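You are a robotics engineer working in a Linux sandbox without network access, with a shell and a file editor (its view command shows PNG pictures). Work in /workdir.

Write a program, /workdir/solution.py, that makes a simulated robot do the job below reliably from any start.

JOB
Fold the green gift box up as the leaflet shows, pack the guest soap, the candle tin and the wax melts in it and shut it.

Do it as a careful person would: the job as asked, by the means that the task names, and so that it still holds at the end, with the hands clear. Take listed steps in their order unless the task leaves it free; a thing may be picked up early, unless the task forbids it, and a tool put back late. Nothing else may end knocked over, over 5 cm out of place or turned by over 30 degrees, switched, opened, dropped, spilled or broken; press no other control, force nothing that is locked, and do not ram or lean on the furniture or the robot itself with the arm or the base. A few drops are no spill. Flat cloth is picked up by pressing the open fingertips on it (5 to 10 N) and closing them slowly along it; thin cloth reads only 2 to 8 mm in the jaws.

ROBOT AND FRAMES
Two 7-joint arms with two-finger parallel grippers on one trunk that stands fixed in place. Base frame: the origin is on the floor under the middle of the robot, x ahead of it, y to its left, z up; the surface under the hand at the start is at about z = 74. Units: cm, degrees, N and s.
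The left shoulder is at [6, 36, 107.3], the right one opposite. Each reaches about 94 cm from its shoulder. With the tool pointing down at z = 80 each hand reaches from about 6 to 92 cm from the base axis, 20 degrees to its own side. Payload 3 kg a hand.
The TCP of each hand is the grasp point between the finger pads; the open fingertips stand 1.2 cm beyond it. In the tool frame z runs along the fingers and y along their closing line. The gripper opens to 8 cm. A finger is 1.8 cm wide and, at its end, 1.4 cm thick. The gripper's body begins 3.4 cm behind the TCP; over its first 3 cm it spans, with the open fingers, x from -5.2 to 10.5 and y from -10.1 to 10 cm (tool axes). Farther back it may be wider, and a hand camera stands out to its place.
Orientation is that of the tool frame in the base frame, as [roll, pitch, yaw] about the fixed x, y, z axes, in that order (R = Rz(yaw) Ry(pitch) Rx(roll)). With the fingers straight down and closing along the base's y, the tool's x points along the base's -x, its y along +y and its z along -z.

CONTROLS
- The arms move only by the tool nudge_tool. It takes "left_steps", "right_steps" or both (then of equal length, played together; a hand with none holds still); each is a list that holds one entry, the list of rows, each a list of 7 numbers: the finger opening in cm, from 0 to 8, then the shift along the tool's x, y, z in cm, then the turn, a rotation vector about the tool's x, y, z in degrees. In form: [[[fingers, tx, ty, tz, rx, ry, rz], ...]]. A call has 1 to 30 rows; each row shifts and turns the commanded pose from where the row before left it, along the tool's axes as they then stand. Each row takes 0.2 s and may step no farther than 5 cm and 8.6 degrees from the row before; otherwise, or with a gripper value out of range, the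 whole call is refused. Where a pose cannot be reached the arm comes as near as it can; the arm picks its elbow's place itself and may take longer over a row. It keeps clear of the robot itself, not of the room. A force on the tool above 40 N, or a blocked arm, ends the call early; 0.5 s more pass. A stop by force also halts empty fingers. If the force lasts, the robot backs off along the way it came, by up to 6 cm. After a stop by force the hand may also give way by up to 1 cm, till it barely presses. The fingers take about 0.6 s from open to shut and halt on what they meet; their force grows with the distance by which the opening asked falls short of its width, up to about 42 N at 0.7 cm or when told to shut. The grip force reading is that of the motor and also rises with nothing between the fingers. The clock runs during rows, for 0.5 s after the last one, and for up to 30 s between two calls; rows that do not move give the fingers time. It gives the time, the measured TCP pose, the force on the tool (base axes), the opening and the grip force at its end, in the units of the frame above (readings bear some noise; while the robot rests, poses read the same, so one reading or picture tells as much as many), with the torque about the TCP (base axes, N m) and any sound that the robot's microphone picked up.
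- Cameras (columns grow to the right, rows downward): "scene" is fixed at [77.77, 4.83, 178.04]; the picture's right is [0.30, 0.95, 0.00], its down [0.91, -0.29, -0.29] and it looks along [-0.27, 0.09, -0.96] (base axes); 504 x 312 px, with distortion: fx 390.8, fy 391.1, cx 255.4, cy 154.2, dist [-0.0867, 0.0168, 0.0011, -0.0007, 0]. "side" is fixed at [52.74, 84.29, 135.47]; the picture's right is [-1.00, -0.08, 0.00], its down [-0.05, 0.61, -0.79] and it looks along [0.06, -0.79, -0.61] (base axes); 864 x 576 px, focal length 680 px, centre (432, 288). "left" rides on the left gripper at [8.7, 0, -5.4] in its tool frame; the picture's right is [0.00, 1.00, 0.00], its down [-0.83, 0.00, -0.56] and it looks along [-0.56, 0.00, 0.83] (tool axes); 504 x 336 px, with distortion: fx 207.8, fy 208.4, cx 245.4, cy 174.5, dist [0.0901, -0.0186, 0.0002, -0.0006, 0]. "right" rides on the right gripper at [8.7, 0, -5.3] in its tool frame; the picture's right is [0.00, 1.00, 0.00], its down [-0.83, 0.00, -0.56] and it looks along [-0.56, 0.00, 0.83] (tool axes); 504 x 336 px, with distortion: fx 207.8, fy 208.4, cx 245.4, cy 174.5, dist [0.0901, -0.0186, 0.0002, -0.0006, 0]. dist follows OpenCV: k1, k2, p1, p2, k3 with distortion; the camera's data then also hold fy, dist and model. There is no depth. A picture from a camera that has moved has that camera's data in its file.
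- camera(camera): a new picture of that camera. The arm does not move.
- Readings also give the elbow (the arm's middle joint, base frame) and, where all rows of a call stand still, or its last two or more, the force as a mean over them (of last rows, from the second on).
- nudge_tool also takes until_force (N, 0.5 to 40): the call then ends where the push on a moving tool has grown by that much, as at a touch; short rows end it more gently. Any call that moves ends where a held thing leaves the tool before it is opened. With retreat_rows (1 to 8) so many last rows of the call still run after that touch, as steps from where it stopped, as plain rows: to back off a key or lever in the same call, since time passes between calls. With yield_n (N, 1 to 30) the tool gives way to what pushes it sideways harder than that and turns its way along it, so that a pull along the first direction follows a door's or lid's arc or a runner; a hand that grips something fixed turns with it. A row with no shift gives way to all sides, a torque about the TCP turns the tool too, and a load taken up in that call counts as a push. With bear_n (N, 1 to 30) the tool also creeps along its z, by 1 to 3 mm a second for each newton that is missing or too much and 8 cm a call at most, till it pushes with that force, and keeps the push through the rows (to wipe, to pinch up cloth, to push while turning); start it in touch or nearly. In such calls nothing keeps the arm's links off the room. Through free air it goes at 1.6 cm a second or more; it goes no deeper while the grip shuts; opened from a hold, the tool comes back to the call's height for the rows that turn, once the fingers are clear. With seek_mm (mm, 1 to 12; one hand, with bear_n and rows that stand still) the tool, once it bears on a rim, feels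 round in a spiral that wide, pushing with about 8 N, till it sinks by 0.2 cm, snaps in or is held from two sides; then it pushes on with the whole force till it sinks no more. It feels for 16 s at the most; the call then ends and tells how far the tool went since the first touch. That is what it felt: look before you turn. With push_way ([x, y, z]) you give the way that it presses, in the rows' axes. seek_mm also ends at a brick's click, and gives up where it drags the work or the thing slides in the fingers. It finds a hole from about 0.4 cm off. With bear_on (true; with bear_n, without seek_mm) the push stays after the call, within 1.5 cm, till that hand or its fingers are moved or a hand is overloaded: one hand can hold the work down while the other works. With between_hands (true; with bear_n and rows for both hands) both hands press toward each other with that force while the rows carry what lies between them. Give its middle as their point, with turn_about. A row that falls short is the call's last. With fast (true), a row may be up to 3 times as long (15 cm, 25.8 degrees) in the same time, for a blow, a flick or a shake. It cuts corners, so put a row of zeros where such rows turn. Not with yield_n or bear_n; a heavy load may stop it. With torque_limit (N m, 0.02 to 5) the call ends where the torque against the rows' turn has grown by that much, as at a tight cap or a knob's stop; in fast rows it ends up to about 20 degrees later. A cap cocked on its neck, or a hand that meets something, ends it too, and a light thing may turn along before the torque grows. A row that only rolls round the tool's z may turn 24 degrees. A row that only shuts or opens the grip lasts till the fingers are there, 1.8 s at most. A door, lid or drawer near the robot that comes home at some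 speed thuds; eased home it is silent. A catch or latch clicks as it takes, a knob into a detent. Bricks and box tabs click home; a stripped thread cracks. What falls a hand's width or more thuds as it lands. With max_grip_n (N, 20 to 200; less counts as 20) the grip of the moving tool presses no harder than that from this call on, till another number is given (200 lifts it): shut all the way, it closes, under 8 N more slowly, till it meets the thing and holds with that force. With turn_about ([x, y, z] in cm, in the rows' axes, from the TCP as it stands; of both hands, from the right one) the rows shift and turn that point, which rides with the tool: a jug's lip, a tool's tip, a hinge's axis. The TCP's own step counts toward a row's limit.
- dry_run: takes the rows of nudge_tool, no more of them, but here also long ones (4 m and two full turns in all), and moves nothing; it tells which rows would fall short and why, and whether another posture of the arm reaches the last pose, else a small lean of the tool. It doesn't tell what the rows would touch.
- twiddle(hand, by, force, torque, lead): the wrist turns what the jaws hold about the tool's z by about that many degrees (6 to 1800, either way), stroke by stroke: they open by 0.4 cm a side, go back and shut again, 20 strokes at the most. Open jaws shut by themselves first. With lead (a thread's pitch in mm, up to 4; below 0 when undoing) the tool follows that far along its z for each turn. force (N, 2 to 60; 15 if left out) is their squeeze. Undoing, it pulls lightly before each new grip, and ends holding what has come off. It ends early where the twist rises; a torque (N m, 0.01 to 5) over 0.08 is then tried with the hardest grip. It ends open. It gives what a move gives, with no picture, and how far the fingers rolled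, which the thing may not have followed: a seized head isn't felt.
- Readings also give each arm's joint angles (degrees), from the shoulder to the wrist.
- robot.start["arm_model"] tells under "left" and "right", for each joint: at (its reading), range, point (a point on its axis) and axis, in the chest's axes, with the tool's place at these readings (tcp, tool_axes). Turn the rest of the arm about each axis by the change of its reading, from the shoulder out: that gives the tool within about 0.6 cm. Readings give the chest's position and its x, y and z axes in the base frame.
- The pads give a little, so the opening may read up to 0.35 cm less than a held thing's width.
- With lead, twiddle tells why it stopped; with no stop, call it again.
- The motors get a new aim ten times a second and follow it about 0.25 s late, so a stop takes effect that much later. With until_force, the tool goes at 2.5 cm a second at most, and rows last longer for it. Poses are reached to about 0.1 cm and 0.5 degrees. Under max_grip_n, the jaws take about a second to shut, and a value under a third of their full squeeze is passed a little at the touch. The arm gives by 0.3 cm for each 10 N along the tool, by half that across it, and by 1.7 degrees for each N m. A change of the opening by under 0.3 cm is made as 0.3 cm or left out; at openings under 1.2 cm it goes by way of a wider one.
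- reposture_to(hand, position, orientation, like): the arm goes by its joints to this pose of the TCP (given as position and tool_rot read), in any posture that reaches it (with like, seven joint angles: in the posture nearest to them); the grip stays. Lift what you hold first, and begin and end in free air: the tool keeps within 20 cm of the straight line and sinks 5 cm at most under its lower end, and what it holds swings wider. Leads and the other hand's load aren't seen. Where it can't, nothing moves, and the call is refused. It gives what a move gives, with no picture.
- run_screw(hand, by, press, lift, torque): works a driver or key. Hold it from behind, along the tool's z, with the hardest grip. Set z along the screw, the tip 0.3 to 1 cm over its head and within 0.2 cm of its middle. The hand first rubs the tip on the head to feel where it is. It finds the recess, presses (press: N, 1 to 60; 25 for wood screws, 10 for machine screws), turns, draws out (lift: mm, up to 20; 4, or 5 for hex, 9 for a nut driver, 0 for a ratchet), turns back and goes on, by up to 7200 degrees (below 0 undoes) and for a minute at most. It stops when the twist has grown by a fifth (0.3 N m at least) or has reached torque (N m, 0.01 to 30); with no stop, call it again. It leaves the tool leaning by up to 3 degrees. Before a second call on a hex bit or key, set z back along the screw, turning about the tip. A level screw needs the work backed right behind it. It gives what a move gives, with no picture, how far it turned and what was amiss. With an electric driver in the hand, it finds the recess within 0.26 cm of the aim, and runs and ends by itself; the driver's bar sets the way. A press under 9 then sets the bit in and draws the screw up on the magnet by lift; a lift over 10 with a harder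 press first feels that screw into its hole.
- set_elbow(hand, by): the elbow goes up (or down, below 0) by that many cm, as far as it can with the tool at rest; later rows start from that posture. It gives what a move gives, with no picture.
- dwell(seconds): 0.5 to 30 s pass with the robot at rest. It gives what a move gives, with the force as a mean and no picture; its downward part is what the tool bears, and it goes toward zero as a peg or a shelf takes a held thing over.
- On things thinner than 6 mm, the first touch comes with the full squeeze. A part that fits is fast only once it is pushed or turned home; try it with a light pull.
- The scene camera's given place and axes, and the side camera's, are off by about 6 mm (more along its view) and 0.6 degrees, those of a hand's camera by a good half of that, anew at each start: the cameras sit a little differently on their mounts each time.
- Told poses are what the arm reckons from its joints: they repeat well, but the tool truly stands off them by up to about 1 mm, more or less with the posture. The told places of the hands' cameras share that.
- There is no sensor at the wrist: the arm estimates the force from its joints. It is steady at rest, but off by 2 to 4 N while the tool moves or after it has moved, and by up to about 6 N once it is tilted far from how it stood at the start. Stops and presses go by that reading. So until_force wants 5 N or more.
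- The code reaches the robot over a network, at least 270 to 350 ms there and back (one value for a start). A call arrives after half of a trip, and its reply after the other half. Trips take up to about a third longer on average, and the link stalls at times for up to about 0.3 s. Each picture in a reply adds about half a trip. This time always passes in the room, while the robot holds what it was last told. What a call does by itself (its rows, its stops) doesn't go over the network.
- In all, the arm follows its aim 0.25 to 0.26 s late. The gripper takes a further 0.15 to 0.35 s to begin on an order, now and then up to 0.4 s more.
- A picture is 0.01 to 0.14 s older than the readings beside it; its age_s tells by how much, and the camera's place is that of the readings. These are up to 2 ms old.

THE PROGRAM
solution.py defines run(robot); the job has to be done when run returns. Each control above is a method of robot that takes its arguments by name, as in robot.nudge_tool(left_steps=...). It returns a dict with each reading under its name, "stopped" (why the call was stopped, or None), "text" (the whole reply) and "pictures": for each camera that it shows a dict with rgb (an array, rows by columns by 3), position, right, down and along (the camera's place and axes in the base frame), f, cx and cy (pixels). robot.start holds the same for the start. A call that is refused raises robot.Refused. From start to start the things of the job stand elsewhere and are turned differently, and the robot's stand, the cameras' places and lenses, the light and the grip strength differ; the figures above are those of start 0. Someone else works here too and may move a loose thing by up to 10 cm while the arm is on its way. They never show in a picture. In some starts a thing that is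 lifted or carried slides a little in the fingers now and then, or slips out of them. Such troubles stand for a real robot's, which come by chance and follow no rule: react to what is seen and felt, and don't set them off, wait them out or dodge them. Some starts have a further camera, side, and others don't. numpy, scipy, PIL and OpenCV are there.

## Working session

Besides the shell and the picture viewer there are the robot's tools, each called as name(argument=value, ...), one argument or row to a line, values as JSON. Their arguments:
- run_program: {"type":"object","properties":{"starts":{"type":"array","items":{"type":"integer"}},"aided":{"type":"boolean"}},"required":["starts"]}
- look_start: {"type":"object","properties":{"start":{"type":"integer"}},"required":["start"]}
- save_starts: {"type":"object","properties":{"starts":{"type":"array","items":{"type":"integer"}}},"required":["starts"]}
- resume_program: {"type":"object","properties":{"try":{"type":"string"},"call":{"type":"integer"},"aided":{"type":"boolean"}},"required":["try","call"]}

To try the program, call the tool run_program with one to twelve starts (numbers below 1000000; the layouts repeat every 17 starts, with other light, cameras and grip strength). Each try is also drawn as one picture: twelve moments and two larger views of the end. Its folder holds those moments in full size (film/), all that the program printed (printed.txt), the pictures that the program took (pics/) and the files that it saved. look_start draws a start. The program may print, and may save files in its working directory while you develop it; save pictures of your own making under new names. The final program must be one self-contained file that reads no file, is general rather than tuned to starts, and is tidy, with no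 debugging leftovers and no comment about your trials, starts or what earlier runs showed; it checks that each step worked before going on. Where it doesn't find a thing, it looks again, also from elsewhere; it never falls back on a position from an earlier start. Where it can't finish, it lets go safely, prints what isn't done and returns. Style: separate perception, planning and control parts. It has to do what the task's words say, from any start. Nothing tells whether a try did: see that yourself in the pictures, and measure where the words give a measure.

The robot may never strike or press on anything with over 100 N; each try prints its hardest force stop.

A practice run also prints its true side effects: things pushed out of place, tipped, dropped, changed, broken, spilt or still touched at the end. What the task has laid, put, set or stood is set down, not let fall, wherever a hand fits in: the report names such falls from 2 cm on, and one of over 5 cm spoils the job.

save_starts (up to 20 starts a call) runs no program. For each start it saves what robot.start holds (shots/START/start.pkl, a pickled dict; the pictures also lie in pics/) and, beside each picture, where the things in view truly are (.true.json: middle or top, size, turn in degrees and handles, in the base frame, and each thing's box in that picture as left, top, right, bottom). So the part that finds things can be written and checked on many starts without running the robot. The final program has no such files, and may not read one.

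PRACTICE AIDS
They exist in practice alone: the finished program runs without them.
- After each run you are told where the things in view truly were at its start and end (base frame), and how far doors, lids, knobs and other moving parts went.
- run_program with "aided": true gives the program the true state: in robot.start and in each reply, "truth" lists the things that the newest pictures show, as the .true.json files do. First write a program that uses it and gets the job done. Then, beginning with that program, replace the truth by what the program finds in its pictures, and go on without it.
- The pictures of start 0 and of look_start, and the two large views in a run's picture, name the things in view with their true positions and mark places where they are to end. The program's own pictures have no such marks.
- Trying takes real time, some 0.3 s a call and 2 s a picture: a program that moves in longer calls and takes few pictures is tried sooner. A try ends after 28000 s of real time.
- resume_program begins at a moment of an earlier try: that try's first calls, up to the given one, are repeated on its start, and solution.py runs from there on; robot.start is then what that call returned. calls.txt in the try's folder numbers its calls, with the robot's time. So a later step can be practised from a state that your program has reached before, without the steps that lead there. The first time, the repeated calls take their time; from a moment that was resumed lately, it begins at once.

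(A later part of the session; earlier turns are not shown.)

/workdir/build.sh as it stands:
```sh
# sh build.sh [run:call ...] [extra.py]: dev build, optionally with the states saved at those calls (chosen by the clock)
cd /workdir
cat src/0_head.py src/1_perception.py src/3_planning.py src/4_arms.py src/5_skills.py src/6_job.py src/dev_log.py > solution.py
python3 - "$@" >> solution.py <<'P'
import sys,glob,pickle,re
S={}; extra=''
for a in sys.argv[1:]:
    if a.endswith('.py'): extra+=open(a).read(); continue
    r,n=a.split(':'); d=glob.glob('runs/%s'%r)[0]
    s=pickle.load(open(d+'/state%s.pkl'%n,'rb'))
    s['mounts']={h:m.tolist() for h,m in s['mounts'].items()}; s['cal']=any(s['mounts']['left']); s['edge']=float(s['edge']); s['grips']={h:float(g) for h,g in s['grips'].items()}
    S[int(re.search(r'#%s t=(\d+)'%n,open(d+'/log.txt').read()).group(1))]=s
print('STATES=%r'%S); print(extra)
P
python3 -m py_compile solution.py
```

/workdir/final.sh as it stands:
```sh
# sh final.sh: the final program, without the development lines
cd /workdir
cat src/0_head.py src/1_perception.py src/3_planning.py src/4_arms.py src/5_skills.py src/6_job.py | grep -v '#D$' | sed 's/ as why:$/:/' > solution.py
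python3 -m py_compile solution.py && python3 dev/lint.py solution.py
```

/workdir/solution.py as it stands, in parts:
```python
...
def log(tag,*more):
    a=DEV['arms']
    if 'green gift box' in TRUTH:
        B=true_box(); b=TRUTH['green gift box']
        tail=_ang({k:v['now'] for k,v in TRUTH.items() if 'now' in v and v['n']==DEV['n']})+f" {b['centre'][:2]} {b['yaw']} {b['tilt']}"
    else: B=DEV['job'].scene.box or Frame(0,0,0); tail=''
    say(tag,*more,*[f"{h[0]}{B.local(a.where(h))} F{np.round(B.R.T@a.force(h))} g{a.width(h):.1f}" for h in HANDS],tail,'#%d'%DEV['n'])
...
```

```bash
cd /workdir && sh final.sh && cp solution.py rework_solution.py; rm -rf src_bak4; cp -r src src_bak4; sh build.sh
cat > ev.sh <<'E'
# sh ev.sh run: the events of each try, compact
for d in /workdir/runs/$1*; do echo -n "${d##*_start}: "; awk '/^==/{s=$2" "$3" "$4; if($(NF-2)>0 && $2!="pack") printf "[again %s] ", s} /^(SHORT|STOP|ELBOW|SETBACK|Traceback|MOVED [^g]|MOVED guest)/{gsub(/ +/," "); printf "%s: %s %s | ", s, substr($0,1,42), $NF} /^END/{printf "%s", $2}' $d/log.txt; echo; done | cut -c1-${2:-600}
E
```

```text
undefined: []
unused: ['run']
long lines: [] lines 1874
```

run_program(
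  starts=[300,301,302,303,304,305,306,307,308,309,310,311],
  aided=true,
)

```text
start 300: the program ran to its end; ended at 984 s after 450 calls; force stops 1, the hardest at 40 N; side effects: none; picture: runs/125_start300/film.png
truly, at the start (base frame, cm): green gift box middle [58.8, 12.3, 74.1], turned -12.0 degrees; guest soap middle [70.3, -26.5, 75.1], turned -64.0 degrees; green gift box inside top [58.8, 12.5, 74.3], turned -12.0 degrees; candle tin middle [83.9, -8.1, 75.1], turned 136.0 degrees; wax melts middle [74.0, -11.0, 75.0], turned 165.0 degrees; green gift box back wall middle [61.1, 23.3, 74.1], turned to -0.0 degrees (shut 90.0, open 0.0); green gift box left back ear middle [50.6, 25.4, 74.1], turned to 0.0 degrees (shut 90.0, open 0.0); green gift box left side middle [48.3, 14.5, 74.1], turned to 0.0 degrees (shut 90.0, open 0.0); green gift box right back ear middle [71.5, 21.0, 74.1], turned to 0.0 degrees (shut 90.0, open 0.0); green gift box right side middle [69.2, 10.1, 74.1], turned to 0.0 degrees (shut 90.0, open 0.0); green gift box lid middle [63.3, 33.7, 74.1], turned to 0.0 degrees (shut 90.0, open 0.0); green gift box left lid wing middle [53.9, 36.0, 74.1], turned to 0.0 degrees (shut 90.0, open 0.0); green gift box front wall middle [56.5, 1.4, 74.1], turned to -0.0 degrees (shut 90.0, open 0.0); green gift box left front ear middle [46.0, 3.5, 74.1], turned to -0.0 degrees (shut 90.0, open 0.0); green gift box inner wall middle [55.3, -4.1, 74.1], turned to 0.0 degrees (shut 90.0, open 0.0); green gift box wall top middle [55.9, -1.4, 74.1], turned to -0.0 degrees (shut 90.0, open 0.0)
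truly, at the end (base frame, cm): green gift box middle [57.7, 7.1, 74.1], turned 0.0 degrees; guest soap middle [60.1, 10.2, 75.4], turned -89.0 degrees; green gift box inside top [57.7, 7.3, 74.3], turned 0.0 degrees; candle tin middle [54.1, 9.7, 75.4], turned 46.0 degrees; wax melts middle [57.7, 3.4, 75.3], turned 91.0 degrees; green gift box wall top middle [57.7, -1.2, 79.2], turned to 89.5 degrees (shut 90.0, open 0.0); green gift box right front ear middle [62.9, -1.2, 76.7], turned to 89.6 degrees (shut 90.0, open 0.0); green gift box lid flap middle [57.7, -0.4, 77.0], turned to 86.8 degrees (shut 90.0, open 0.0); green gift box front wall middle [57.7, -1.6, 76.7], turned to 89.4 degrees (shut 90.0, open 0.0); green gift box inner wall middle [57.7, -0.8, 76.7], turned to 89.7 degrees (shut 90.0, open 0.0); green gift box lid middle [57.7, 7.8, 79.1], turned to 92.9 degrees (shut 90.0, open 0.0); green gift box left front ear middle [52.4, -1.2, 76.7], turned to 89.6 degrees (shut 90.0, open 0.0); green gift box right lid wing middle [65.3, 7.6, 77.2], turned to 91.6 degrees (shut 90.0, open 0.0); green gift box right side middle [65.8, 7.2, 76.7], turned to 89.3 degrees (shut 90.0, open 0.0); green gift box left lid wing middle [50.0, 7.5, 77.2], turned to 90.8 degrees (shut 90.0, open 0.0); green gift box left side middle [49.5, 7.1, 76.7], turned to 89.3 degrees (shut 90.0, open 0.0)
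truly, parts that move: green gift box back wall turns from 90 (shut) to 0 (open) degrees: -0 at the start, -0.1 to 90.5 on the way, 87.5 at the end; green gift box left back ear turns from 90 (shut) to 0 (open) degrees: 0 at the start, -9.8 to 167.7 on the way, 89.4 at the end; green gift box left side turns from 90 (shut) to 0 (open) degrees: 0 at the start, 0 to 141.6 on the way, 89.3 at the end; green gift box right back ear turns from 90 (shut) to 0 (open) degrees: 0 at the start, -16.5 to 167.8 on the way, 89.5 at the end; green gift box right side turns from 90 (shut) to 0 (open) degrees: 0 at the start, 0 to 144.8 on the way, 89.3 at the end; green gift box lid turns from 90 (shut) to 0 (open) degrees: 0 at the start, -1.4 to 92.9 on the way, 92.9 at the end; green gift box left lid wing turns from 90 (shut) to 0 (open) degrees: 0 at the start, 0 to 164.7 on the way, 90.8 at the end; green gift box front wall turns from 90 (shut) to 0 (open) degrees: -0 at the start, -0.1 to 90.6 on the way, 89.4 at the end
Setback: stopped in row 8 (right hand): the force on the tool passed its limit at 40 N (the readings are from after the stop) (hand on the other arm); the commanded pose is now the measured one
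Setback: the candle tin came down on something
The box is folded, packed and shut.

start 301: the program ran to its end; ended at 1048 s after 462 calls; force stops 0; side effects: none; picture: runs/125_start301/film.png
truly, at the start (base frame, cm): green gift box middle [58.4, 11.4, 74.1], turned 7.0 degrees; guest soap middle [60.3, -15.7, 75.1], turned 165.0 degrees; green gift box inside top [58.4, 11.6, 74.3], turned 7.0 degrees; candle tin middle [43.3, -11.2, 75.1], turned 161.0 degrees; wax melts middle [35.9, -9.2, 75.0], turned 106.0 degrees; green gift box right lid wing middle [65.3, 34.6, 74.1], turned to 0.0 degrees (shut 90.0, open 0.0); green gift box lid middle [55.8, 33.1, 74.1], turned to 0.0 degrees (shut 90.0, open 0.0); green gift box right back ear middle [67.6, 23.7, 74.1], turned to 0.0 degrees (shut 90.0, open 0.0); green gift box back wall middle [57.0, 22.5, 74.1], turned to -0.0 degrees (shut 90.0, open 0.0); green gift box lid flap middle [54.5, 43.2, 74.1], turned to 0.0 degrees (shut 90.0, open 0.0); green gift box left lid wing middle [46.1, 32.2, 74.1], turned to 0.0 degrees (shut 90.0, open 0.0); green gift box inner wall middle [60.4, -5.3, 74.1], turned to 0.0 degrees (shut 90.0, open 0.0); green gift box wall top middle [60.1, -2.5, 74.1], turned to -0.0 degrees (shut 90.0, open 0.0); green gift box left back ear middle [46.5, 21.2, 74.1], turned to 0.0 degrees (shut 90.0, open 0.0); green gift box right side middle [69.0, 12.7, 74.1], turned to -0.0 degrees (shut 90.0, open 0.0); green gift box front wall middle [59.7, 0.3, 74.1], turned to -0.0 degrees (shut 90.0, open 0.0)
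truly, at the end (base frame, cm): green gift box middle [49.5, 4.3, 74.1], turned 2.0 degrees; guest soap middle [51.6, 7.6, 75.4], turned 92.0 degrees; green gift box inside top [49.4, 4.5, 74.3], turned 2.0 degrees; green gift box wall top middle [49.7, -4.1, 79.2], turned to 89.6 degrees (shut 90.0, open 0.0); green gift box right front ear middle [55.0, -3.9, 76.7], turned to 89.6 degrees (shut 90.0, open 0.0); green gift box lid flap middle [49.7, -3.2, 77.1], turned to 87.1 degrees (shut 90.0, open 0.0); green gift box front wall middle [49.7, -4.4, 76.7], turned to 89.4 degrees (shut 90.0, open 0.0); green gift box inner wall middle [49.7, -3.7, 76.7], turned to 89.5 degrees (shut 90.0, open 0.0); green gift box lid middle [49.4, 5.0, 79.1], turned to 92.6 degrees (shut 90.0, open 0.0); green gift box left front ear middle [44.5, -4.2, 76.7], turned to 89.6 degrees (shut 90.0, open 0.0); green gift box right lid wing middle [57.1, 4.9, 77.2], turned to 91.4 degrees (shut 90.0, open 0.0); green gift box right side middle [57.6, 4.5, 76.7], turned to 89.2 degrees (shut 90.0, open 0.0); green gift box left lid wing middle [41.8, 4.4, 77.2], turned to 90.3 degrees (shut 90.0, open 0.0); green gift box left side middle [41.3, 4.0, 76.7], turned to 89.2 degrees (shut 90.0, open 0.0); green gift box right back ear middle [54.6, 12.8, 76.7], turned to 89.4 degrees (shut 90.0, open 0.0); green gift box back wall middle [49.2, 13.1, 76.7], turned to 87.5 degrees (shut 90.0, open 0.0)
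truly, parts that move: green gift box right lid wing turns from 90 (shut) to 0 (open) degrees: 0 at the start, 0 to 164.8 on the way, 91.4 at the end; green gift box lid turns from 90 (shut) to 0 (open) degrees: 0 at the start, -1.4 to 92.6 on the way, 92.6 at the end; green gift box right back ear turns from 90 (shut) to 0 (open) degrees: 0 at the start, -16.8 to 166.8 on the way, 89.4 at the end; green gift box back wall turns from 90 (shut) to 0 (open) degrees: -0 at the start, -0.2 to 90.5 on the way, 87.5 at the end; green gift box lid flap turns from 90 (shut) to 0 (open) degrees: 0 at the start, -6.5 to 119.2 on the way, 87.1 at the end; green gift box left lid wing turns from 90 (shut) to 0 (open) degrees: 0 at the start, 0 to 163.3 on the way, 90.3 at the end; green gift box inner wall turns from 90 (shut) to 0 (open) degrees: 0 at the start, 0 to 109.1 on the way, 89.5 at the end; green gift box wall top turns from 90 (shut) to 0 (open) degrees: -0 at the start, -0 to 97.6 on the way, 89.6 at the end
The box is folded, packed and shut.

start 302: the program ran to its end; ended at 898 s after 403 calls; force stops 0; side effects: none; picture: runs/125_start302/film.png
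truly, at the start (base frame, cm): green gift box middle [46.4, 10.0, 74.1], turned -7.0 degrees; guest soap middle [43.7, -23.3, 75.1], turned 124.0 degrees; green gift box inside top [46.5, 10.1, 74.3], turned -7.0 degrees; candle tin middle [57.9, -13.5, 75.1], turned 131.0 degrees; wax melts middle [70.6, -15.6, 75.0], turned 172.0 degrees; gift box leaflet middle [81.8, 24.1, 87.3], turned -106.0 degrees; green gift box right back ear middle [58.4, 19.7, 74.1], turned to 0.0 degrees (shut 90.0, open 0.0); green gift box right lid wing middle [58.7, 30.8, 74.1], turned to 0.0 degrees (shut 90.0, open 0.0); green gift box back wall middle [47.8, 21.1, 74.1], turned to -0.0 degrees (shut 90.0, open 0.0); green gift box right side middle [57.0, 8.7, 74.1], turned to -0.0 degrees (shut 90.0, open 0.0); green gift box lid middle [49.1, 31.6, 74.1], turned to 0.0 degrees (shut 90.0, open 0.0); green gift box lid flap middle [50.4, 41.7, 74.1], turned to 0.0 degrees (shut 90.0, open 0.0); green gift box left back ear middle [37.3, 22.3, 74.1], turned to 0.0 degrees (shut 90.0, open 0.0); green gift box left lid wing middle [39.6, 33.1, 74.1], turned to 0.0 degrees (shut 90.0, open 0.0); green gift box right front ear middle [55.6, -2.5, 74.1], turned to -0.0 degrees (shut 90.0, open 0.0); green gift box inner wall middle [44.4, -6.7, 74.1], turned to 0.0 degrees (shut 90.0, open 0.0)
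truly, at the end (base frame, cm): green gift box middle [46.7, 3.9, 74.1], turned 2.0 degrees; guest soap middle [49.2, 7.2, 75.4], turned 92.0 degrees; green gift box inside top [46.7, 4.1, 74.3], turned 2.0 degrees; candle tin middle [43.1, 6.4, 75.4], turned 43.0 degrees; wax melts middle [47.0, 0.1, 75.3], turned 92.0 degrees; green gift box wall top middle [47.0, -4.5, 79.2], turned to 90.2 degrees (shut 90.0, open 0.0); green gift box right front ear middle [52.3, -4.3, 76.7], turned to 89.6 degrees (shut 90.0, open 0.0); green gift box lid flap middle [47.0, -3.6, 77.0], turned to 86.8 degrees (shut 90.0, open 0.0); green gift box front wall middle [47.0, -4.8, 76.7], turned to 89.4 degrees (shut 90.0, open 0.0); green gift box inner wall middle [47.0, -4.1, 76.7], turned to 89.0 degrees (shut 90.0, open 0.0); green gift box lid middle [46.7, 4.6, 79.1], turned to 92.9 degrees (shut 90.0, open 0.0); green gift box left front ear middle [41.8, -4.6, 76.7], turned to 89.6 degrees (shut 90.0, open 0.0); green gift box right lid wing middle [54.5, 4.6, 77.1], turned to 89.1 degrees (shut 90.0, open 0.0); green gift box right side middle [54.9, 4.2, 76.7], turned to 89.3 degrees (shut 90.0, open 0.0); green gift box left lid wing middle [39.0, 4.0, 77.1], turned to 88.2 degrees (shut 90.0, open 0.0); green gift box left side middle [38.6, 3.6, 76.7], turned to 89.3 degrees (shut 90.0, open 0.0)
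truly, parts that move: green gift box right back ear turns from 90 (shut) to 0 (open) degrees: 0 at the start, -16 to 166.9 on the way, 89.4 at the end; green gift box right lid wing turns from 90 (shut) to 0 (open) degrees: 0 at the start, 0 to 162.8 on the way, 89.1 at the end; green gift box back wall turns from 90 (shut) to 0 (open) degrees: -0 at the start, -0.7 to 90.5 on the way, 87.5 at the end; green gift box right side turns from 90 (shut) to 0 (open) degrees: -0 at the start, -0 to 144.6 on the way, 89.3 at the end; green gift box lid turns from 90 (shut) to 0 (open) degrees: 0 at the start, -1.4 to 92.9 on the way, 92.9 at the end; green gift box lid flap turns from 90 (shut) to 0 (open) degrees: 0 at the start, -6.3 to 119.6 on the way, 86.8 at the end; green gift box left back ear turns from 90 (shut) to 0 (open) degrees: 0 at the start, -5.9 to 166.6 on the way, 89.4 at the end; green gift box left lid wing turns from 90 (shut) to 0 (open) degrees: 0 at the start, 0 to 161.8 on the way, 88.2 at the end
The box is folded, packed and shut.

start 303: the program ran to its end; ended at 859 s after 399 calls; force stops 0; side effects: none; picture: runs/125_start303/film.png
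truly, at the start (base frame, cm): green gift box middle [57.9, -1.8, 74.1], turned 8.0 degrees; guest soap middle [73.3, -24.1, 75.1], turned -170.0 degrees; green gift box inside top [57.9, -1.6, 74.3], turned 8.0 degrees; candle tin middle [46.3, -23.3, 75.1], turned -152.0 degrees; wax melts middle [58.0, -31.9, 75.0], turned 76.0 degrees; gift box leaflet middle [83.3, 11.5, 87.3], turned -90.0 degrees; green gift box right back ear middle [67.0, 10.7, 74.1], turned to 0.0 degrees (shut 90.0, open 0.0); green gift box right lid wing middle [64.5, 21.5, 74.1], turned to 0.0 degrees (shut 90.0, open 0.0); green gift box right side middle [68.5, -0.3, 74.1], turned to -0.0 degrees (shut 90.0, open 0.0); green gift box back wall middle [56.4, 9.3, 74.1], turned to -0.0 degrees (shut 90.0, open 0.0); green gift box lid middle [55.0, 19.8, 74.1], turned to 0.0 degrees (shut 90.0, open 0.0); green gift box left front ear middle [48.9, -14.4, 74.1], turned to -0.0 degrees (shut 90.0, open 0.0); green gift box left back ear middle [45.9, 7.8, 74.1], turned to 0.0 degrees (shut 90.0, open 0.0); green gift box right front ear middle [70.0, -11.5, 74.1], turned to -0.0 degrees (shut 90.0, open 0.0); green gift box lid flap middle [53.6, 29.9, 74.1], turned to 0.0 degrees (shut 90.0, open 0.0); green gift box left lid wing middle [45.4, 18.9, 74.1], turned to 0.0 degrees (shut 90.0, open 0.0)
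truly, at the end (base frame, cm): green gift box middle [51.6, 4.2, 74.1], turned 0.0 degrees; guest soap middle [54.2, 7.4, 75.4], turned -90.0 degrees; green gift box inside top [51.6, 4.4, 74.3], turned 0.0 degrees; candle tin middle [47.9, 6.7, 75.4], turned 118.0 degrees; wax melts middle [51.9, 0.5, 75.3], turned 90.0 degrees; green gift box wall top middle [51.7, -4.1, 79.2], turned to 89.5 degrees (shut 90.0, open 0.0); green gift box right front ear middle [56.9, -4.1, 76.7], turned to 89.6 degrees (shut 90.0, open 0.0); green gift box lid flap middle [51.7, -3.3, 77.0], turned to 86.8 degrees (shut 90.0, open 0.0); green gift box front wall middle [51.7, -4.4, 76.7], turned to 89.4 degrees (shut 90.0, open 0.0); green gift box inner wall middle [51.7, -3.7, 76.7], turned to 89.7 degrees (shut 90.0, open 0.0); green gift box lid middle [51.6, 5.0, 79.1], turned to 92.9 degrees (shut 90.0, open 0.0); green gift box left front ear middle [46.4, -4.1, 76.7], turned to 89.6 degrees (shut 90.0, open 0.0); green gift box right lid wing middle [59.4, 4.7, 77.1], turned to 88.8 degrees (shut 90.0, open 0.0); green gift box right side middle [59.8, 4.3, 76.7], turned to 89.3 degrees (shut 90.0, open 0.0); green gift box left lid wing middle [43.9, 4.6, 77.1], turned to 88.6 degrees (shut 90.0, open 0.0); green gift box left side middle [43.5, 4.2, 76.7], turned to 89.3 degrees (shut 90.0, open 0.0)
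truly, parts that move: green gift box right back ear turns from 90 (shut) to 0 (open) degrees: 0 at the start, -18 to 167.1 on the way, 89.5 at the end; green gift box right lid wing turns from 90 (shut) to 0 (open) degrees: 0 at the start, 0 to 161.9 on the way, 88.8 at the end; green gift box right side turns from 90 (shut) to 0 (open) degrees: -0 at the start, -0 to 145.5 on the way, 89.3 at the end; green gift box back wall turns from 90 (shut) to 0 (open) degrees: -0 at the start, -0.1 to 90.5 on the way, 87.5 at the end; green gift box lid turns from 90 (shut) to 0 (open) degrees: 0 at the start, -1.5 to 92.9 on the way, 92.9 at the end; green gift box left front ear turns from 90 (shut) to 0 (open) degrees: -0 at the start, -7.6 to 170.2 on the way, 89.6 at the end; green gift box left back ear turns from 90 (shut) to 0 (open) degrees: 0 at the start, -7.7 to 168.5 on the way, 89.4 at the end; green gift box right front ear turns from 90 (shut) to 0 (open) degrees: -0 at the start, -17.9 to 167.5 on the way, 89.6 at the end
The box is folded, packed and shut.

start 304: the program ran to its end; ended at 1006 s after 451 calls; force stops 0; side effects: none; picture: runs/125_start304/film.png
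truly, at the start (base frame, cm): green gift box middle [72.4, 14.4, 74.1], turned -7.0 degrees; guest soap middle [53.7, -16.2, 75.1], turned -103.0 degrees; green gift box inside top [72.4, 14.6, 74.3], turned -7.0 degrees; candle tin middle [54.6, -32.6, 75.1], turned 14.0 degrees; wax melts middle [79.8, -17.2, 75.0], turned -90.0 degrees; green gift box left side middle [61.8, 15.7, 74.1], turned to -0.0 degrees (shut 90.0, open 0.0); green gift box left back ear middle [63.1, 26.7, 74.1], turned to 0.0 degrees (shut 90.0, open 0.0); green gift box left front ear middle [60.5, 4.5, 74.1], turned to -0.0 degrees (shut 90.0, open 0.0); green gift box back wall middle [73.7, 25.5, 74.1], turned to -0.0 degrees (shut 90.0, open 0.0); green gift box front wall middle [71.0, 3.3, 74.1], turned to -0.0 degrees (shut 90.0, open 0.0); green gift box wall top middle [70.7, 0.5, 74.1], turned to -0.0 degrees (shut 90.0, open 0.0); green gift box left lid wing middle [65.4, 37.6, 74.1], turned to 0.0 degrees (shut 90.0, open 0.0); green gift box inner wall middle [70.4, -2.3, 74.1], turned to 0.0 degrees (shut 90.0, open 0.0); green gift box right side middle [83.0, 13.1, 74.1], turned to -0.0 degrees (shut 90.0, open 0.0); green gift box lid middle [75.0, 36.1, 74.1], turned to 0.0 degrees (shut 90.0, open 0.0); green gift box right back ear middle [84.3, 24.2, 74.1], turned to 0.0 degrees (shut 90.0, open 0.0)
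truly, at the end (base frame, cm): green gift box middle [62.5, 2.1, 74.1], turned -2.0 degrees; guest soap middle [65.0, 5.6, 75.4], turned -92.0 degrees; green gift box inside top [62.5, 2.3, 74.3], turned -2.0 degrees; candle tin middle [59.0, 4.9, 75.4], turned 102.0 degrees; wax melts middle [62.6, -1.6, 75.3], turned -92.0 degrees; green gift box wall top middle [62.3, -6.2, 79.2], turned to 89.0 degrees (shut 90.0, open 0.0); green gift box right front ear middle [67.5, -6.4, 76.7], turned to 89.6 degrees (shut 90.0, open 0.0); green gift box lid flap middle [62.3, -5.4, 77.0], turned to 86.7 degrees (shut 90.0, open 0.0); green gift box front wall middle [62.3, -6.6, 76.7], turned to 89.4 degrees (shut 90.0, open 0.0); green gift box inner wall middle [62.3, -5.9, 76.7], turned to 90.2 degrees (shut 90.0, open 0.0); green gift box lid middle [62.6, 2.8, 79.1], turned to 92.9 degrees (shut 90.0, open 0.0); green gift box left front ear middle [57.0, -6.1, 76.7], turned to 89.6 degrees (shut 90.0, open 0.0); green gift box right lid wing middle [70.3, 2.3, 77.1], turned to 88.9 degrees (shut 90.0, open 0.0); green gift box right side middle [70.7, 1.9, 76.7], turned to 89.3 degrees (shut 90.0, open 0.0); green gift box left lid wing middle [54.8, 2.7, 77.1], turned to 89.1 degrees (shut 90.0, open 0.0); green gift box left side middle [54.4, 2.4, 76.7], turned to 89.3 degrees (shut 90.0, open 0.0)
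truly, parts that move: green gift box left side turns from 90 (shut) to 0 (open) degrees: -0 at the start, -0 to 139.9 on the way, 89.3 at the end; green gift box left back ear turns from 90 (shut) to 0 (open) degrees: 0 at the start, -6.7 to 168.8 on the way, 89.4 at the end; green gift box left front ear turns from 90 (shut) to 0 (open) degrees: -0 at the start, -6.6 to 167.5 on the way, 89.6 at the end; green gift box back wall turns from 90 (shut) to 0 (open) degrees: -0 at the start, -1 to 90.5 on the way, 87.5 at the end; green gift box front wall turns from 90 (shut) to 0 (open) degrees: -0 at the start, -0.1 to 90.7 on the way, 89.4 at the end; green gift box wall top turns from 90 (shut) to 0 (open) degrees: -0 at the start, -0 to 97.6 on the way, 89 at the end; green gift box left lid wing turns from 90 (shut) to 0 (open) degrees: 0 at the start, 0 to 162.8 on the way, 89.1 at the end; green gift box inner wall turns from 90 (shut) to 0 (open) degrees: 0 at the start, 0 to 106.2 on the way, 90.2 at the end
Setback: the fingers came down on something
The box is folded, packed and shut.

start 305: the program ran to its end; ended at 994 s after 463 calls; force stops 0; side effects: none; picture: runs/125_start305/film.png
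truly, at the start (base frame, cm): green gift box middle [64.9, 9.3, 74.1], turned -25.0 degrees; guest soap middle [62.9, -27.1, 75.1], turned -127.0 degrees; green gift box inside top [65.0, 9.5, 74.3], turned -25.0 degrees; candle tin middle [89.0, -27.6, 75.1], turned -88.0 degrees; wax melts middle [61.6, -40.0, 75.0], turned 161.0 degrees; green gift box left side middle [55.2, 13.8, 74.1], turned to 0.0 degrees (shut 90.0, open 0.0); green gift box left back ear middle [59.9, 23.9, 74.1], turned to 0.0 degrees (shut 90.0, open 0.0); green gift box back wall middle [69.6, 19.4, 74.1], turned to -0.0 degrees (shut 90.0, open 0.0); green gift box left front ear middle [50.5, 3.5, 74.1], turned to -0.0 degrees (shut 90.0, open 0.0); green gift box front wall middle [60.2, -0.9, 74.1], turned to -0.0 degrees (shut 90.0, open 0.0); green gift box left lid wing middle [65.4, 33.5, 74.1], turned to 0.0 degrees (shut 90.0, open 0.0); green gift box right side middle [74.6, 4.8, 74.1], turned to 0.0 degrees (shut 90.0, open 0.0); green gift box wall top middle [59.0, -3.4, 74.1], turned to -0.0 degrees (shut 90.0, open 0.0); green gift box lid middle [74.1, 29.1, 74.1], turned to 0.0 degrees (shut 90.0, open 0.0); green gift box right back ear middle [79.2, 14.9, 74.1], turned to 0.0 degrees (shut 90.0, open 0.0); green gift box inner wall middle [57.9, -6.0, 74.1], turned to 0.0 degrees (shut 90.0, open 0.0)
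truly, at the end (base frame, cm): green gift box middle [61.8, 2.2, 74.1], turned -2.0 degrees; guest soap middle [64.4, 5.5, 75.4], turned -93.0 degrees; green gift box inside top [61.8, 2.4, 74.3], turned -2.0 degrees; candle tin middle [58.4, 5.1, 75.4], turned 0.0 degrees; wax melts middle [61.6, -1.5, 75.3], turned 88.0 degrees; green gift box wall top middle [61.5, -6.1, 79.2], turned to 89.4 degrees (shut 90.0, open 0.0); green gift box right front ear middle [66.7, -6.4, 76.7], turned to 89.6 degrees (shut 90.0, open 0.0); green gift box lid flap middle [61.5, -5.3, 77.0], turned to 86.8 degrees (shut 90.0, open 0.0); green gift box front wall middle [61.4, -6.5, 76.7], turned to 89.4 degrees (shut 90.0, open 0.0); green gift box inner wall middle [61.5, -5.8, 76.7], turned to 89.8 degrees (shut 90.0, open 0.0); green gift box lid middle [61.9, 2.9, 79.1], turned to 92.9 degrees (shut 90.0, open 0.0); green gift box left front ear middle [56.2, -5.9, 76.7], turned to 89.6 degrees (shut 90.0, open 0.0); green gift box right lid wing middle [69.6, 2.3, 77.1], turned to 89.0 degrees (shut 90.0, open 0.0); green gift box right side middle [70.0, 1.9, 76.7], turned to 89.3 degrees (shut 90.0, open 0.0); green gift box left lid wing middle [54.1, 2.9, 77.1], turned to 89.1 degrees (shut 90.0, open 0.0); green gift box left side middle [53.7, 2.6, 76.7], turned to 89.3 degrees (shut 90.0, open 0.0)
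truly, parts that move: green gift box left side turns from 90 (shut) to 0 (open) degrees: 0 at the start, 0 to 139.7 on the way, 89.3 at the end; green gift box left back ear turns from 90 (shut) to 0 (open) degrees: 0 at the start, -6.4 to 167.9 on the way, 89.4 at the end; green gift box back wall turns from 90 (shut) to 0 (open) degrees: -0 at the start, -0.7 to 90.5 on the way, 87.5 at the end; green gift box left front ear turns from 90 (shut) to 0 (open) degrees: -0 at the start, -6.3 to 167.8 on the way, 89.6 at the end; green gift box front wall turns from 90 (shut) to 0 (open) degrees: -0 at the start, -0 to 90.8 on the way, 89.4 at the end; green gift box left lid wing turns from 90 (shut) to 0 (open) degrees: 0 at the start, 0 to 162.1 on the way, 89.1 at the end; green gift box right side turns from 90 (shut) to 0 (open) degrees: 0 at the start, 0 to 144.8 on the way, 89.3 at the end; green gift box wall top turns from 90 (shut) to 0 (open) degrees: -0 at the start, -0 to 98.1 on the way, 89.4 at the end
The box is folded, packed and shut.

start 306: the program ran to its end; ended at 1035 s after 463 calls; force stops 0; side effects: none; picture: runs/125_start306/film.png
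truly, at the start (base frame, cm): green gift box middle [54.9, 8.1, 74.1], turned 4.0 degrees; guest soap middle [69.3, -9.3, 75.1], turned -18.0 degrees; green gift box inside top [54.9, 8.3, 74.3], turned 4.0 degrees; candle tin middle [51.2, -20.0, 75.1], turned -138.0 degrees; wax melts middle [61.3, -27.9, 75.0], turned -2.0 degrees; gift box leaflet middle [83.7, 25.0, 87.3], turned -107.0 degrees; green gift box right back ear middle [64.7, 20.0, 74.1], turned to 0.0 degrees (shut 90.0, open 0.0); green gift box right side middle [65.5, 8.9, 74.1], turned to -0.0 degrees (shut 90.0, open 0.0); green gift box back wall middle [54.1, 19.2, 74.1], turned to -0.0 degrees (shut 90.0, open 0.0); green gift box right lid wing middle [62.9, 30.9, 74.1], turned to 0.0 degrees (shut 90.0, open 0.0); green gift box lid middle [53.3, 29.9, 74.1], turned to 0.0 degrees (shut 90.0, open 0.0); green gift box right front ear middle [66.3, -2.4, 74.1], turned to -0.0 degrees (shut 90.0, open 0.0); green gift box front wall middle [55.7, -3.1, 74.1], turned to -0.0 degrees (shut 90.0, open 0.0); green gift box left back ear middle [43.5, 18.4, 74.1], turned to 0.0 degrees (shut 90.0, open 0.0); green gift box left side middle [44.2, 7.3, 74.1], turned to -0.0 degrees (shut 90.0, open 0.0); green gift box wall top middle [55.9, -5.9, 74.1], turned to -0.0 degrees (shut 90.0, open 0.0)
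truly, at the end (base frame, cm): green gift box middle [47.0, 4.2, 74.1], turned -3.0 degrees; guest soap middle [49.5, 7.1, 75.4], turned -93.0 degrees; green gift box inside top [47.0, 4.4, 74.3], turned -3.0 degrees; candle tin middle [43.8, 6.9, 75.4], turned -51.0 degrees; wax melts middle [46.9, 0.5, 75.3], turned -93.0 degrees; green gift box wall top middle [46.5, -4.1, 79.2], turned to 88.1 degrees (shut 90.0, open 0.0); green gift box right front ear middle [51.8, -4.4, 76.7], turned to 89.6 degrees (shut 90.0, open 0.0); green gift box lid flap middle [46.6, -3.3, 77.0], turned to 86.8 degrees (shut 90.0, open 0.0); green gift box front wall middle [46.5, -4.5, 76.7], turned to 89.4 degrees (shut 90.0, open 0.0); green gift box inner wall middle [46.5, -3.7, 76.7], turned to 91.1 degrees (shut 90.0, open 0.0); green gift box lid middle [47.0, 4.9, 79.1], turned to 92.9 degrees (shut 90.0, open 0.0); green gift box left front ear middle [41.3, -3.8, 76.7], turned to 89.6 degrees (shut 90.0, open 0.0); green gift box right lid wing middle [54.7, 4.2, 77.1], turned to 88.9 degrees (shut 90.0, open 0.0); green gift box right side middle [55.2, 3.7, 76.7], turned to 89.3 degrees (shut 90.0, open 0.0); green gift box left lid wing middle [39.3, 5.1, 77.1], turned to 89.0 degrees (shut 90.0, open 0.0); green gift box left side middle [38.8, 4.7, 76.7], turned to 89.3 degrees (shut 90.0, open 0.0)
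truly, parts that move: green gift box right back ear turns from 90 (shut) to 0 (open) degrees: 0 at the start, -15.6 to 166.1 on the way, 89.5 at the end; green gift box right side turns from 90 (shut) to 0 (open) degrees: -0 at the start, -0 to 144.6 on the way, 89.3 at the end; green gift box back wall turns from 90 (shut) to 0 (open) degrees: -0 at the start, -0.3 to 90.5 on the way, 87.5 at the end; green gift box right lid wing turns from 90 (shut) to 0 (open) degrees: 0 at the start, 0 to 164.2 on the way, 88.9 at the end; green gift box lid turns from 90 (shut) to 0 (open) degrees: 0 at the start, -1.6 to 92.9 on the way, 92.9 at the end; green gift box right front ear turns from 90 (shut) to 0 (open) degrees: -0 at the start, -15.5 to 167.9 on the way, 89.6 at the end; green gift box front wall turns from 90 (shut) to 0 (open) degrees: -0 at the start, -0.1 to 90.8 on the way, 89.4 at the end; green gift box left back ear turns from 90 (shut) to 0 (open) degrees: 0 at the start, -4 to 172 on the way, 89.4 at the end
The box is folded, packed and shut.

start 307: the program ran to its end; ended at 933 s after 432 calls; force stops 0; side effects: none; picture: runs/125_start307/film.png
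truly, at the start (base frame, cm): green gift box middle [57.3, 4.2, 74.1], turned -13.0 degrees; guest soap middle [42.4, -15.7, 75.1], turned 46.0 degrees; green gift box inside top [57.3, 4.3, 74.3], turned -13.0 degrees; candle tin middle [71.3, -14.5, 75.1], turned -150.0 degrees; wax melts middle [74.8, -27.8, 75.0], turned -30.0 degrees; green gift box right back ear middle [70.2, 12.5, 74.1], turned to 0.0 degrees (shut 90.0, open 0.0); green gift box back wall middle [59.9, 15.0, 74.1], turned to -0.0 degrees (shut 90.0, open 0.0); gift box leaflet middle [89.1, 11.3, 87.3], turned -85.0 degrees; green gift box right lid wing middle [71.8, 23.5, 74.1], turned to 0.0 degrees (shut 90.0, open 0.0); green gift box lid middle [62.3, 25.4, 74.1], turned to 0.0 degrees (shut 90.0, open 0.0); green gift box inner wall middle [53.4, -12.2, 74.1], turned to 0.0 degrees (shut 90.0, open 0.0); green gift box right side middle [67.7, 1.7, 74.1], turned to 0.0 degrees (shut 90.0, open 0.0); green gift box right front ear middle [65.1, -9.2, 74.1], turned to -0.0 degrees (shut 90.0, open 0.0); green gift box left back ear middle [49.5, 17.4, 74.1], turned to 0.0 degrees (shut 90.0, open 0.0); green gift box wall top middle [54.1, -9.5, 74.1], turned to -0.0 degrees (shut 90.0, open 0.0); green gift box left lid wing middle [53.0, 27.9, 74.1], turned to 0.0 degrees (shut 90.0, open 0.0)
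truly, at the end (base frame, cm): green gift box middle [53.4, 5.1, 74.1], turned 1.0 degrees; guest soap middle [55.6, 8.4, 75.4], turned 91.0 degrees; green gift box inside top [53.4, 5.3, 74.3], turned 1.0 degrees; candle tin middle [49.5, 7.6, 75.4], turned 120.0 degrees; wax melts middle [53.6, 1.4, 75.3], turned -88.0 degrees; green gift box wall top middle [53.6, -3.2, 79.2], turned to 89.5 degrees (shut 90.0, open 0.0); green gift box right front ear middle [58.8, -3.1, 76.7], turned to 89.6 degrees (shut 90.0, open 0.0); green gift box lid flap middle [53.6, -2.4, 77.0], turned to 86.7 degrees (shut 90.0, open 0.0); green gift box front wall middle [53.6, -3.6, 76.7], turned to 89.4 degrees (shut 90.0, open 0.0); green gift box inner wall middle [53.6, -2.9, 76.7], turned to 89.7 degrees (shut 90.0, open 0.0); green gift box lid middle [53.4, 5.8, 79.1], turned to 92.9 degrees (shut 90.0, open 0.0); green gift box left front ear middle [48.3, -3.4, 76.7], turned to 89.6 degrees (shut 90.0, open 0.0); green gift box right lid wing middle [61.1, 5.7, 77.1], turned to 89.7 degrees (shut 90.0, open 0.0); green gift box right side middle [61.6, 5.3, 76.7], turned to 89.3 degrees (shut 90.0, open 0.0); green gift box left lid wing middle [45.7, 5.3, 77.1], turned to 89.3 degrees (shut 90.0, open 0.0); green gift box left side middle [45.2, 4.9, 76.7], turned to 89.3 degrees (shut 90.0, open 0.0)
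truly, parts that move: green gift box right back ear turns from 90 (shut) to 0 (open) degrees: 0 at the start, -15.7 to 169.2 on the way, 89.4 at the end; green gift box back wall turns from 90 (shut) to 0 (open) degrees: -0 at the start, -0.4 to 90.5 on the way, 87.5 at the end; green gift box right lid wing turns from 90 (shut) to 0 (open) degrees: 0 at the start, 0 to 163.2 on the way, 89.7 at the end; green gift box lid turns from 90 (shut) to 0 (open) degrees: 0 at the start, -1.3 to 92.9 on the way, 92.9 at the end; green gift box inner wall turns from 90 (shut) to 0 (open) degrees: 0 at the start, 0 to 108.4 on the way, 89.7 at the end; green gift box right side turns from 90 (shut) to 0 (open) degrees: 0 at the start, 0 to 144.6 on the way, 89.3 at the end; green gift box right front ear turns from 90 (shut) to 0 (open) degrees: -0 at the start, -15.6 to 168.8 on the way, 89.6 at the end; green gift box left back ear turns from 90 (shut) to 0 (open) degrees: 0 at the start, -3.6 to 172 on the way, 89.5 at the end
Setback: the candle tin is not squarely in the jaws
The box is folded, packed and shut.

start 308: the program ran to its end; ended at 923 s after 426 calls; force stops 1, the hardest at 40 N; side effects: none; picture: runs/125_start308/film.png
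truly, at the start (base frame, cm): green gift box middle [59.5, 12.6, 74.1], turned 3.0 degrees; guest soap middle [42.4, -18.4, 75.1], turned 120.0 degrees; green gift box inside top [59.4, 12.7, 74.3], turned 3.0 degrees; candle tin middle [62.8, -14.6, 75.1], turned -151.0 degrees; wax melts middle [51.4, -16.1, 75.0], turned -30.0 degrees; green gift box back wall middle [58.9, 23.7, 74.1], turned to -0.0 degrees (shut 90.0, open 0.0); green gift box left side middle [48.8, 12.0, 74.1], turned to -0.0 degrees (shut 90.0, open 0.0); green gift box left back ear middle [48.3, 23.2, 74.1], turned to 0.0 degrees (shut 90.0, open 0.0); green gift box right side middle [70.1, 13.1, 74.1], turned to -0.0 degrees (shut 90.0, open 0.0); green gift box front wall middle [60.0, 1.4, 74.1], turned to -0.0 degrees (shut 90.0, open 0.0); green gift box right back ear middle [69.5, 24.2, 74.1], turned to 0.0 degrees (shut 90.0, open 0.0); green gift box left front ear middle [49.4, 0.8, 74.1], turned to -0.0 degrees (shut 90.0, open 0.0); green gift box wall top middle [60.1, -1.4, 74.1], turned to -0.0 degrees (shut 90.0, open 0.0); green gift box lid middle [58.4, 34.4, 74.1], turned to 0.0 degrees (shut 90.0, open 0.0); gift box leaflet middle [83.5, 23.8, 87.3], turned -78.0 degrees; green gift box left lid wing middle [48.7, 34.2, 74.1], turned to 0.0 degrees (shut 90.0, open 0.0)
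truly, at the end (base frame, cm): green gift box middle [51.2, 5.3, 74.1], turned 2.0 degrees; guest soap middle [53.4, 8.7, 75.4], turned 93.0 degrees; green gift box inside top [51.2, 5.5, 74.3], turned 2.0 degrees; candle tin middle [47.5, 7.7, 75.4], turned 120.0 degrees; wax melts middle [51.5, 1.5, 75.3], turned -87.0 degrees; green gift box wall top middle [51.5, -3.0, 79.2], turned to 89.7 degrees (shut 90.0, open 0.0); green gift box right front ear middle [56.8, -2.8, 76.7], turned to 89.6 degrees (shut 90.0, open 0.0); green gift box lid flap middle [51.5, -2.2, 77.1], turned to 87.0 degrees (shut 90.0, open 0.0); green gift box front wall middle [51.5, -3.4, 76.7], turned to 89.4 degrees (shut 90.0, open 0.0); green gift box inner wall middle [51.5, -2.6, 76.7], turned to 89.5 degrees (shut 90.0, open 0.0); green gift box lid middle [51.2, 6.0, 79.1], turned to 92.7 degrees (shut 90.0, open 0.0); green gift box left front ear middle [46.3, -3.2, 76.7], turned to 89.6 degrees (shut 90.0, open 0.0); green gift box right lid wing middle [58.9, 6.0, 77.2], turned to 89.2 degrees (shut 90.0, open 0.0); green gift box right side middle [59.4, 5.7, 76.7], turned to 89.3 degrees (shut 90.0, open 0.0); green gift box left lid wing middle [43.5, 5.4, 77.2], turned to 89.5 degrees (shut 90.0, open 0.0); green gift box left side middle [43.0, 5.0, 76.7], turned to 89.3 degrees (shut 90.0, open 0.0)
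truly, parts that move: green gift box back wall turns from 90 (shut) to 0 (open) degrees: -0 at the start, -0.1 to 90.5 on the way, 87.5 at the end; green gift box left side turns from 90 (shut) to 0 (open) degrees: -0 at the start, -0 to 139.1 on the way, 89.3 at the end; green gift box left back ear turns from 90 (shut) to 0 (open) degrees: 0 at the start, -5.3 to 170.3 on the way, 89.4 at the end; green gift box right side turns from 90 (shut) to 0 (open) degrees: -0 at the start, -0 to 144.7 on the way, 89.3 at the end; green gift box front wall turns from 90 (shut) to 0 (open) degrees: -0 at the start, -0 to 90.7 on the way, 89.4 at the end; green gift box right back ear turns from 90 (shut) to 0 (open) degrees: 0 at the start, -16.3 to 167.3 on the way, 89.5 at the end; green gift box left front ear turns from 90 (shut) to 0 (open) degrees: -0 at the start, -5.2 to 166.8 on the way, 89.6 at the end; green gift box wall top turns from 90 (shut) to 0 (open) degrees: -0 at the start, -0.2 to 97.2 on the way, 89.7 at the end
Setback: stopped in row 7 (left hand): the force on the tool passed its limit at 40 N (the readings are from after the stop) (hand on the other arm); the commanded pose is now the measured one
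The box is folded, packed and shut.

start 309: the program ran to its end; ended at 883 s after 395 calls; force stops 1, the hardest at 40 N; side effects: none; picture: runs/125_start309/film.png
truly, at the start (base frame, cm): green gift box middle [65.1, 7.7, 74.1], turned -12.0 degrees; guest soap middle [53.3, -17.6, 75.1], turned -57.0 degrees; green gift box inside top [65.1, 7.8, 74.3], turned -12.0 degrees; candle tin middle [53.4, -33.8, 75.1], turned 172.0 degrees; wax melts middle [63.9, -21.4, 75.0], turned -1.0 degrees; green gift box left side middle [54.7, 9.9, 74.1], turned to -0.0 degrees (shut 90.0, open 0.0); green gift box back wall middle [67.5, 18.6, 74.1], turned to -0.0 degrees (shut 90.0, open 0.0); green gift box left back ear middle [57.1, 20.8, 74.1], turned to 0.0 degrees (shut 90.0, open 0.0); green gift box front wall middle [62.7, -3.3, 74.1], turned to -0.0 degrees (shut 90.0, open 0.0); green gift box right side middle [75.5, 5.4, 74.1], turned to -0.0 degrees (shut 90.0, open 0.0); green gift box left front ear middle [52.3, -1.1, 74.1], turned to -0.0 degrees (shut 90.0, open 0.0); green gift box right back ear middle [77.9, 16.3, 74.1], turned to 0.0 degrees (shut 90.0, open 0.0); green gift box wall top middle [62.1, -6.0, 74.1], turned to -0.0 degrees (shut 90.0, open 0.0); green gift box lid middle [69.8, 29.0, 74.1], turned to 0.0 degrees (shut 90.0, open 0.0); green gift box left lid wing middle [60.4, 31.4, 74.1], turned to 0.0 degrees (shut 90.0, open 0.0); green gift box inner wall middle [61.5, -8.8, 74.1], turned to 0.0 degrees (shut 90.0, open 0.0)
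truly, at the end (base frame, cm): green gift box middle [56.8, 6.0, 74.1], turned 0.0 degrees; guest soap middle [59.1, 9.2, 75.4], turned -90.0 degrees; green gift box inside top [56.8, 6.2, 74.3], turned 0.0 degrees; candle tin middle [53.1, 8.6, 75.4], turned -98.0 degrees; wax melts middle [56.8, 2.2, 75.3], turned -90.0 degrees; green gift box wall top middle [56.8, -2.4, 79.2], turned to 89.2 degrees (shut 90.0, open 0.0); green gift box right front ear middle [62.0, -2.4, 76.7], turned to 89.6 degrees (shut 90.0, open 0.0); green gift box front wall middle [56.8, -2.7, 76.7], turned to 89.4 degrees (shut 90.0, open 0.0); green gift box lid flap middle [56.8, -1.5, 76.8], turned to 86.4 degrees (shut 90.0, open 0.0); green gift box inner wall middle [56.8, -2.0, 76.7], turned to 90.0 degrees (shut 90.0, open 0.0); green gift box lid middle [56.8, 6.7, 79.0], turned to 93.4 degrees (shut 90.0, open 0.0); green gift box left front ear middle [51.5, -2.3, 76.7], turned to 89.6 degrees (shut 90.0, open 0.0); green gift box right lid wing middle [64.5, 6.4, 77.1], turned to 89.1 degrees (shut 90.0, open 0.0); green gift box right side middle [65.0, 6.0, 76.7], turned to 89.4 degrees (shut 90.0, open 0.0); green gift box left lid wing middle [49.1, 6.4, 77.1], turned to 91.1 degrees (shut 90.0, open 0.0); green gift box left side middle [48.6, 6.0, 76.7], turned to 89.4 degrees (shut 90.0, open 0.0)
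truly, parts that move: green gift box left side turns from 90 (shut) to 0 (open) degrees: -0 at the start, -0 to 141.8 on the way, 89.4 at the end; green gift box back wall turns from 90 (shut) to 0 (open) degrees: -0 at the start, -0.1 to 90.5 on the way, 87.5 at the end; green gift box left back ear turns from 90 (shut) to 0 (open) degrees: 0 at the start, -10 to 170.7 on the way, 89.4 at the end; green gift box front wall turns from 90 (shut) to 0 (open) degrees: -0 at the start, -0.1 to 90.7 on the way, 89.4 at the end; green gift box right side turns from 90 (shut) to 0 (open) degrees: -0 at the start, -0 to 144.6 on the way, 89.4 at the end; green gift box left front ear turns from 90 (shut) to 0 (open) degrees: -0 at the start, -9.8 to 170.7 on the way, 89.6 at the end; green gift box right back ear turns from 90 (shut) to 0 (open) degrees: 0 at the start, -15.6 to 167.2 on the way, 89.4 at the end; green gift box wall top turns from 90 (shut) to 0 (open) degrees: -0 at the start, -0 to 95.7 on the way, 89.2 at the end
Setback: stopped in row 7 (right hand): the force on the tool passed its limit at 40 N (the readings are from after the stop) (hand on the other arm); the commanded pose is now the measured one
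The box is folded, packed and shut.

start 310: the program ran to its end; ended at 891 s after 405 calls; force stops 0; side effects: none; picture: runs/125_start310/film.png
truly, at the start (base frame, cm): green gift box middle [54.5, 0.8, 74.1], turned 12.0 degrees; guest soap middle [65.5, -22.6, 75.1], turned 70.0 degrees; green gift box inside top [54.5, 0.9, 74.3], turned 12.0 degrees; candle tin middle [38.8, -33.0, 75.1], turned -41.0 degrees; wax melts middle [53.4, -25.1, 75.0], turned -3.0 degrees; green gift box back wall middle [52.1, 11.7, 74.1], turned to -0.0 degrees (shut 90.0, open 0.0); green gift box left back ear middle [41.7, 9.3, 74.1], turned to 0.0 degrees (shut 90.0, open 0.0); green gift box left side middle [44.1, -1.5, 74.1], turned to 0.0 degrees (shut 90.0, open 0.0); green gift box lid middle [49.8, 22.1, 74.1], turned to 0.0 degrees (shut 90.0, open 0.0); green gift box left lid wing middle [40.3, 20.3, 74.1], turned to 0.0 degrees (shut 90.0, open 0.0); green gift box right back ear middle [62.5, 13.9, 74.1], turned to 0.0 degrees (shut 90.0, open 0.0); green gift box right side middle [64.9, 3.1, 74.1], turned to 0.0 degrees (shut 90.0, open 0.0); green gift box front wall middle [56.9, -10.2, 74.1], turned to -0.0 degrees (shut 90.0, open 0.0); green gift box left front ear middle [46.6, -12.5, 74.1], turned to -0.0 degrees (shut 90.0, open 0.0); green gift box right lid wing middle [59.2, 24.5, 74.1], turned to 0.0 degrees (shut 90.0, open 0.0); green gift box inner wall middle [58.2, -15.7, 74.1], turned to 0.0 degrees (shut 90.0, open 0.0)
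truly, at the end (base frame, cm): green gift box middle [49.8, 4.2, 74.1], turned 5.0 degrees; guest soap middle [51.6, 7.6, 75.4], turned 95.0 degrees; green gift box inside top [49.8, 4.3, 74.3], turned 5.0 degrees; candle tin middle [45.7, 6.5, 75.4], turned -126.0 degrees; wax melts middle [49.9, 0.3, 75.3], turned -84.0 degrees; green gift box wall top middle [50.5, -4.1, 79.2], turned to 89.4 degrees (shut 90.0, open 0.0); green gift box right front ear middle [55.8, -3.7, 76.7], turned to 89.6 degrees (shut 90.0, open 0.0); green gift box lid flap middle [50.4, -3.3, 76.9], turned to 86.6 degrees (shut 90.0, open 0.0); green gift box front wall middle [50.6, -4.5, 76.7], turned to 89.4 degrees (shut 90.0, open 0.0); green gift box inner wall middle [50.5, -3.8, 76.7], turned to 89.8 degrees (shut 90.0, open 0.0); green gift box lid middle [49.7, 4.9, 79.1], turned to 93.1 degrees (shut 90.0, open 0.0); green gift box left front ear middle [45.3, -4.6, 76.7], turned to 89.6 degrees (shut 90.0, open 0.0); green gift box right lid wing middle [57.4, 5.3, 77.1], turned to 88.9 degrees (shut 90.0, open 0.0); green gift box right side middle [57.9, 4.9, 76.7], turned to 89.3 degrees (shut 90.0, open 0.0); green gift box left lid wing middle [42.0, 3.9, 77.1], turned to 89.0 degrees (shut 90.0, open 0.0); green gift box left side middle [41.6, 3.4, 76.7], turned to 89.3 degrees (shut 90.0, open 0.0)
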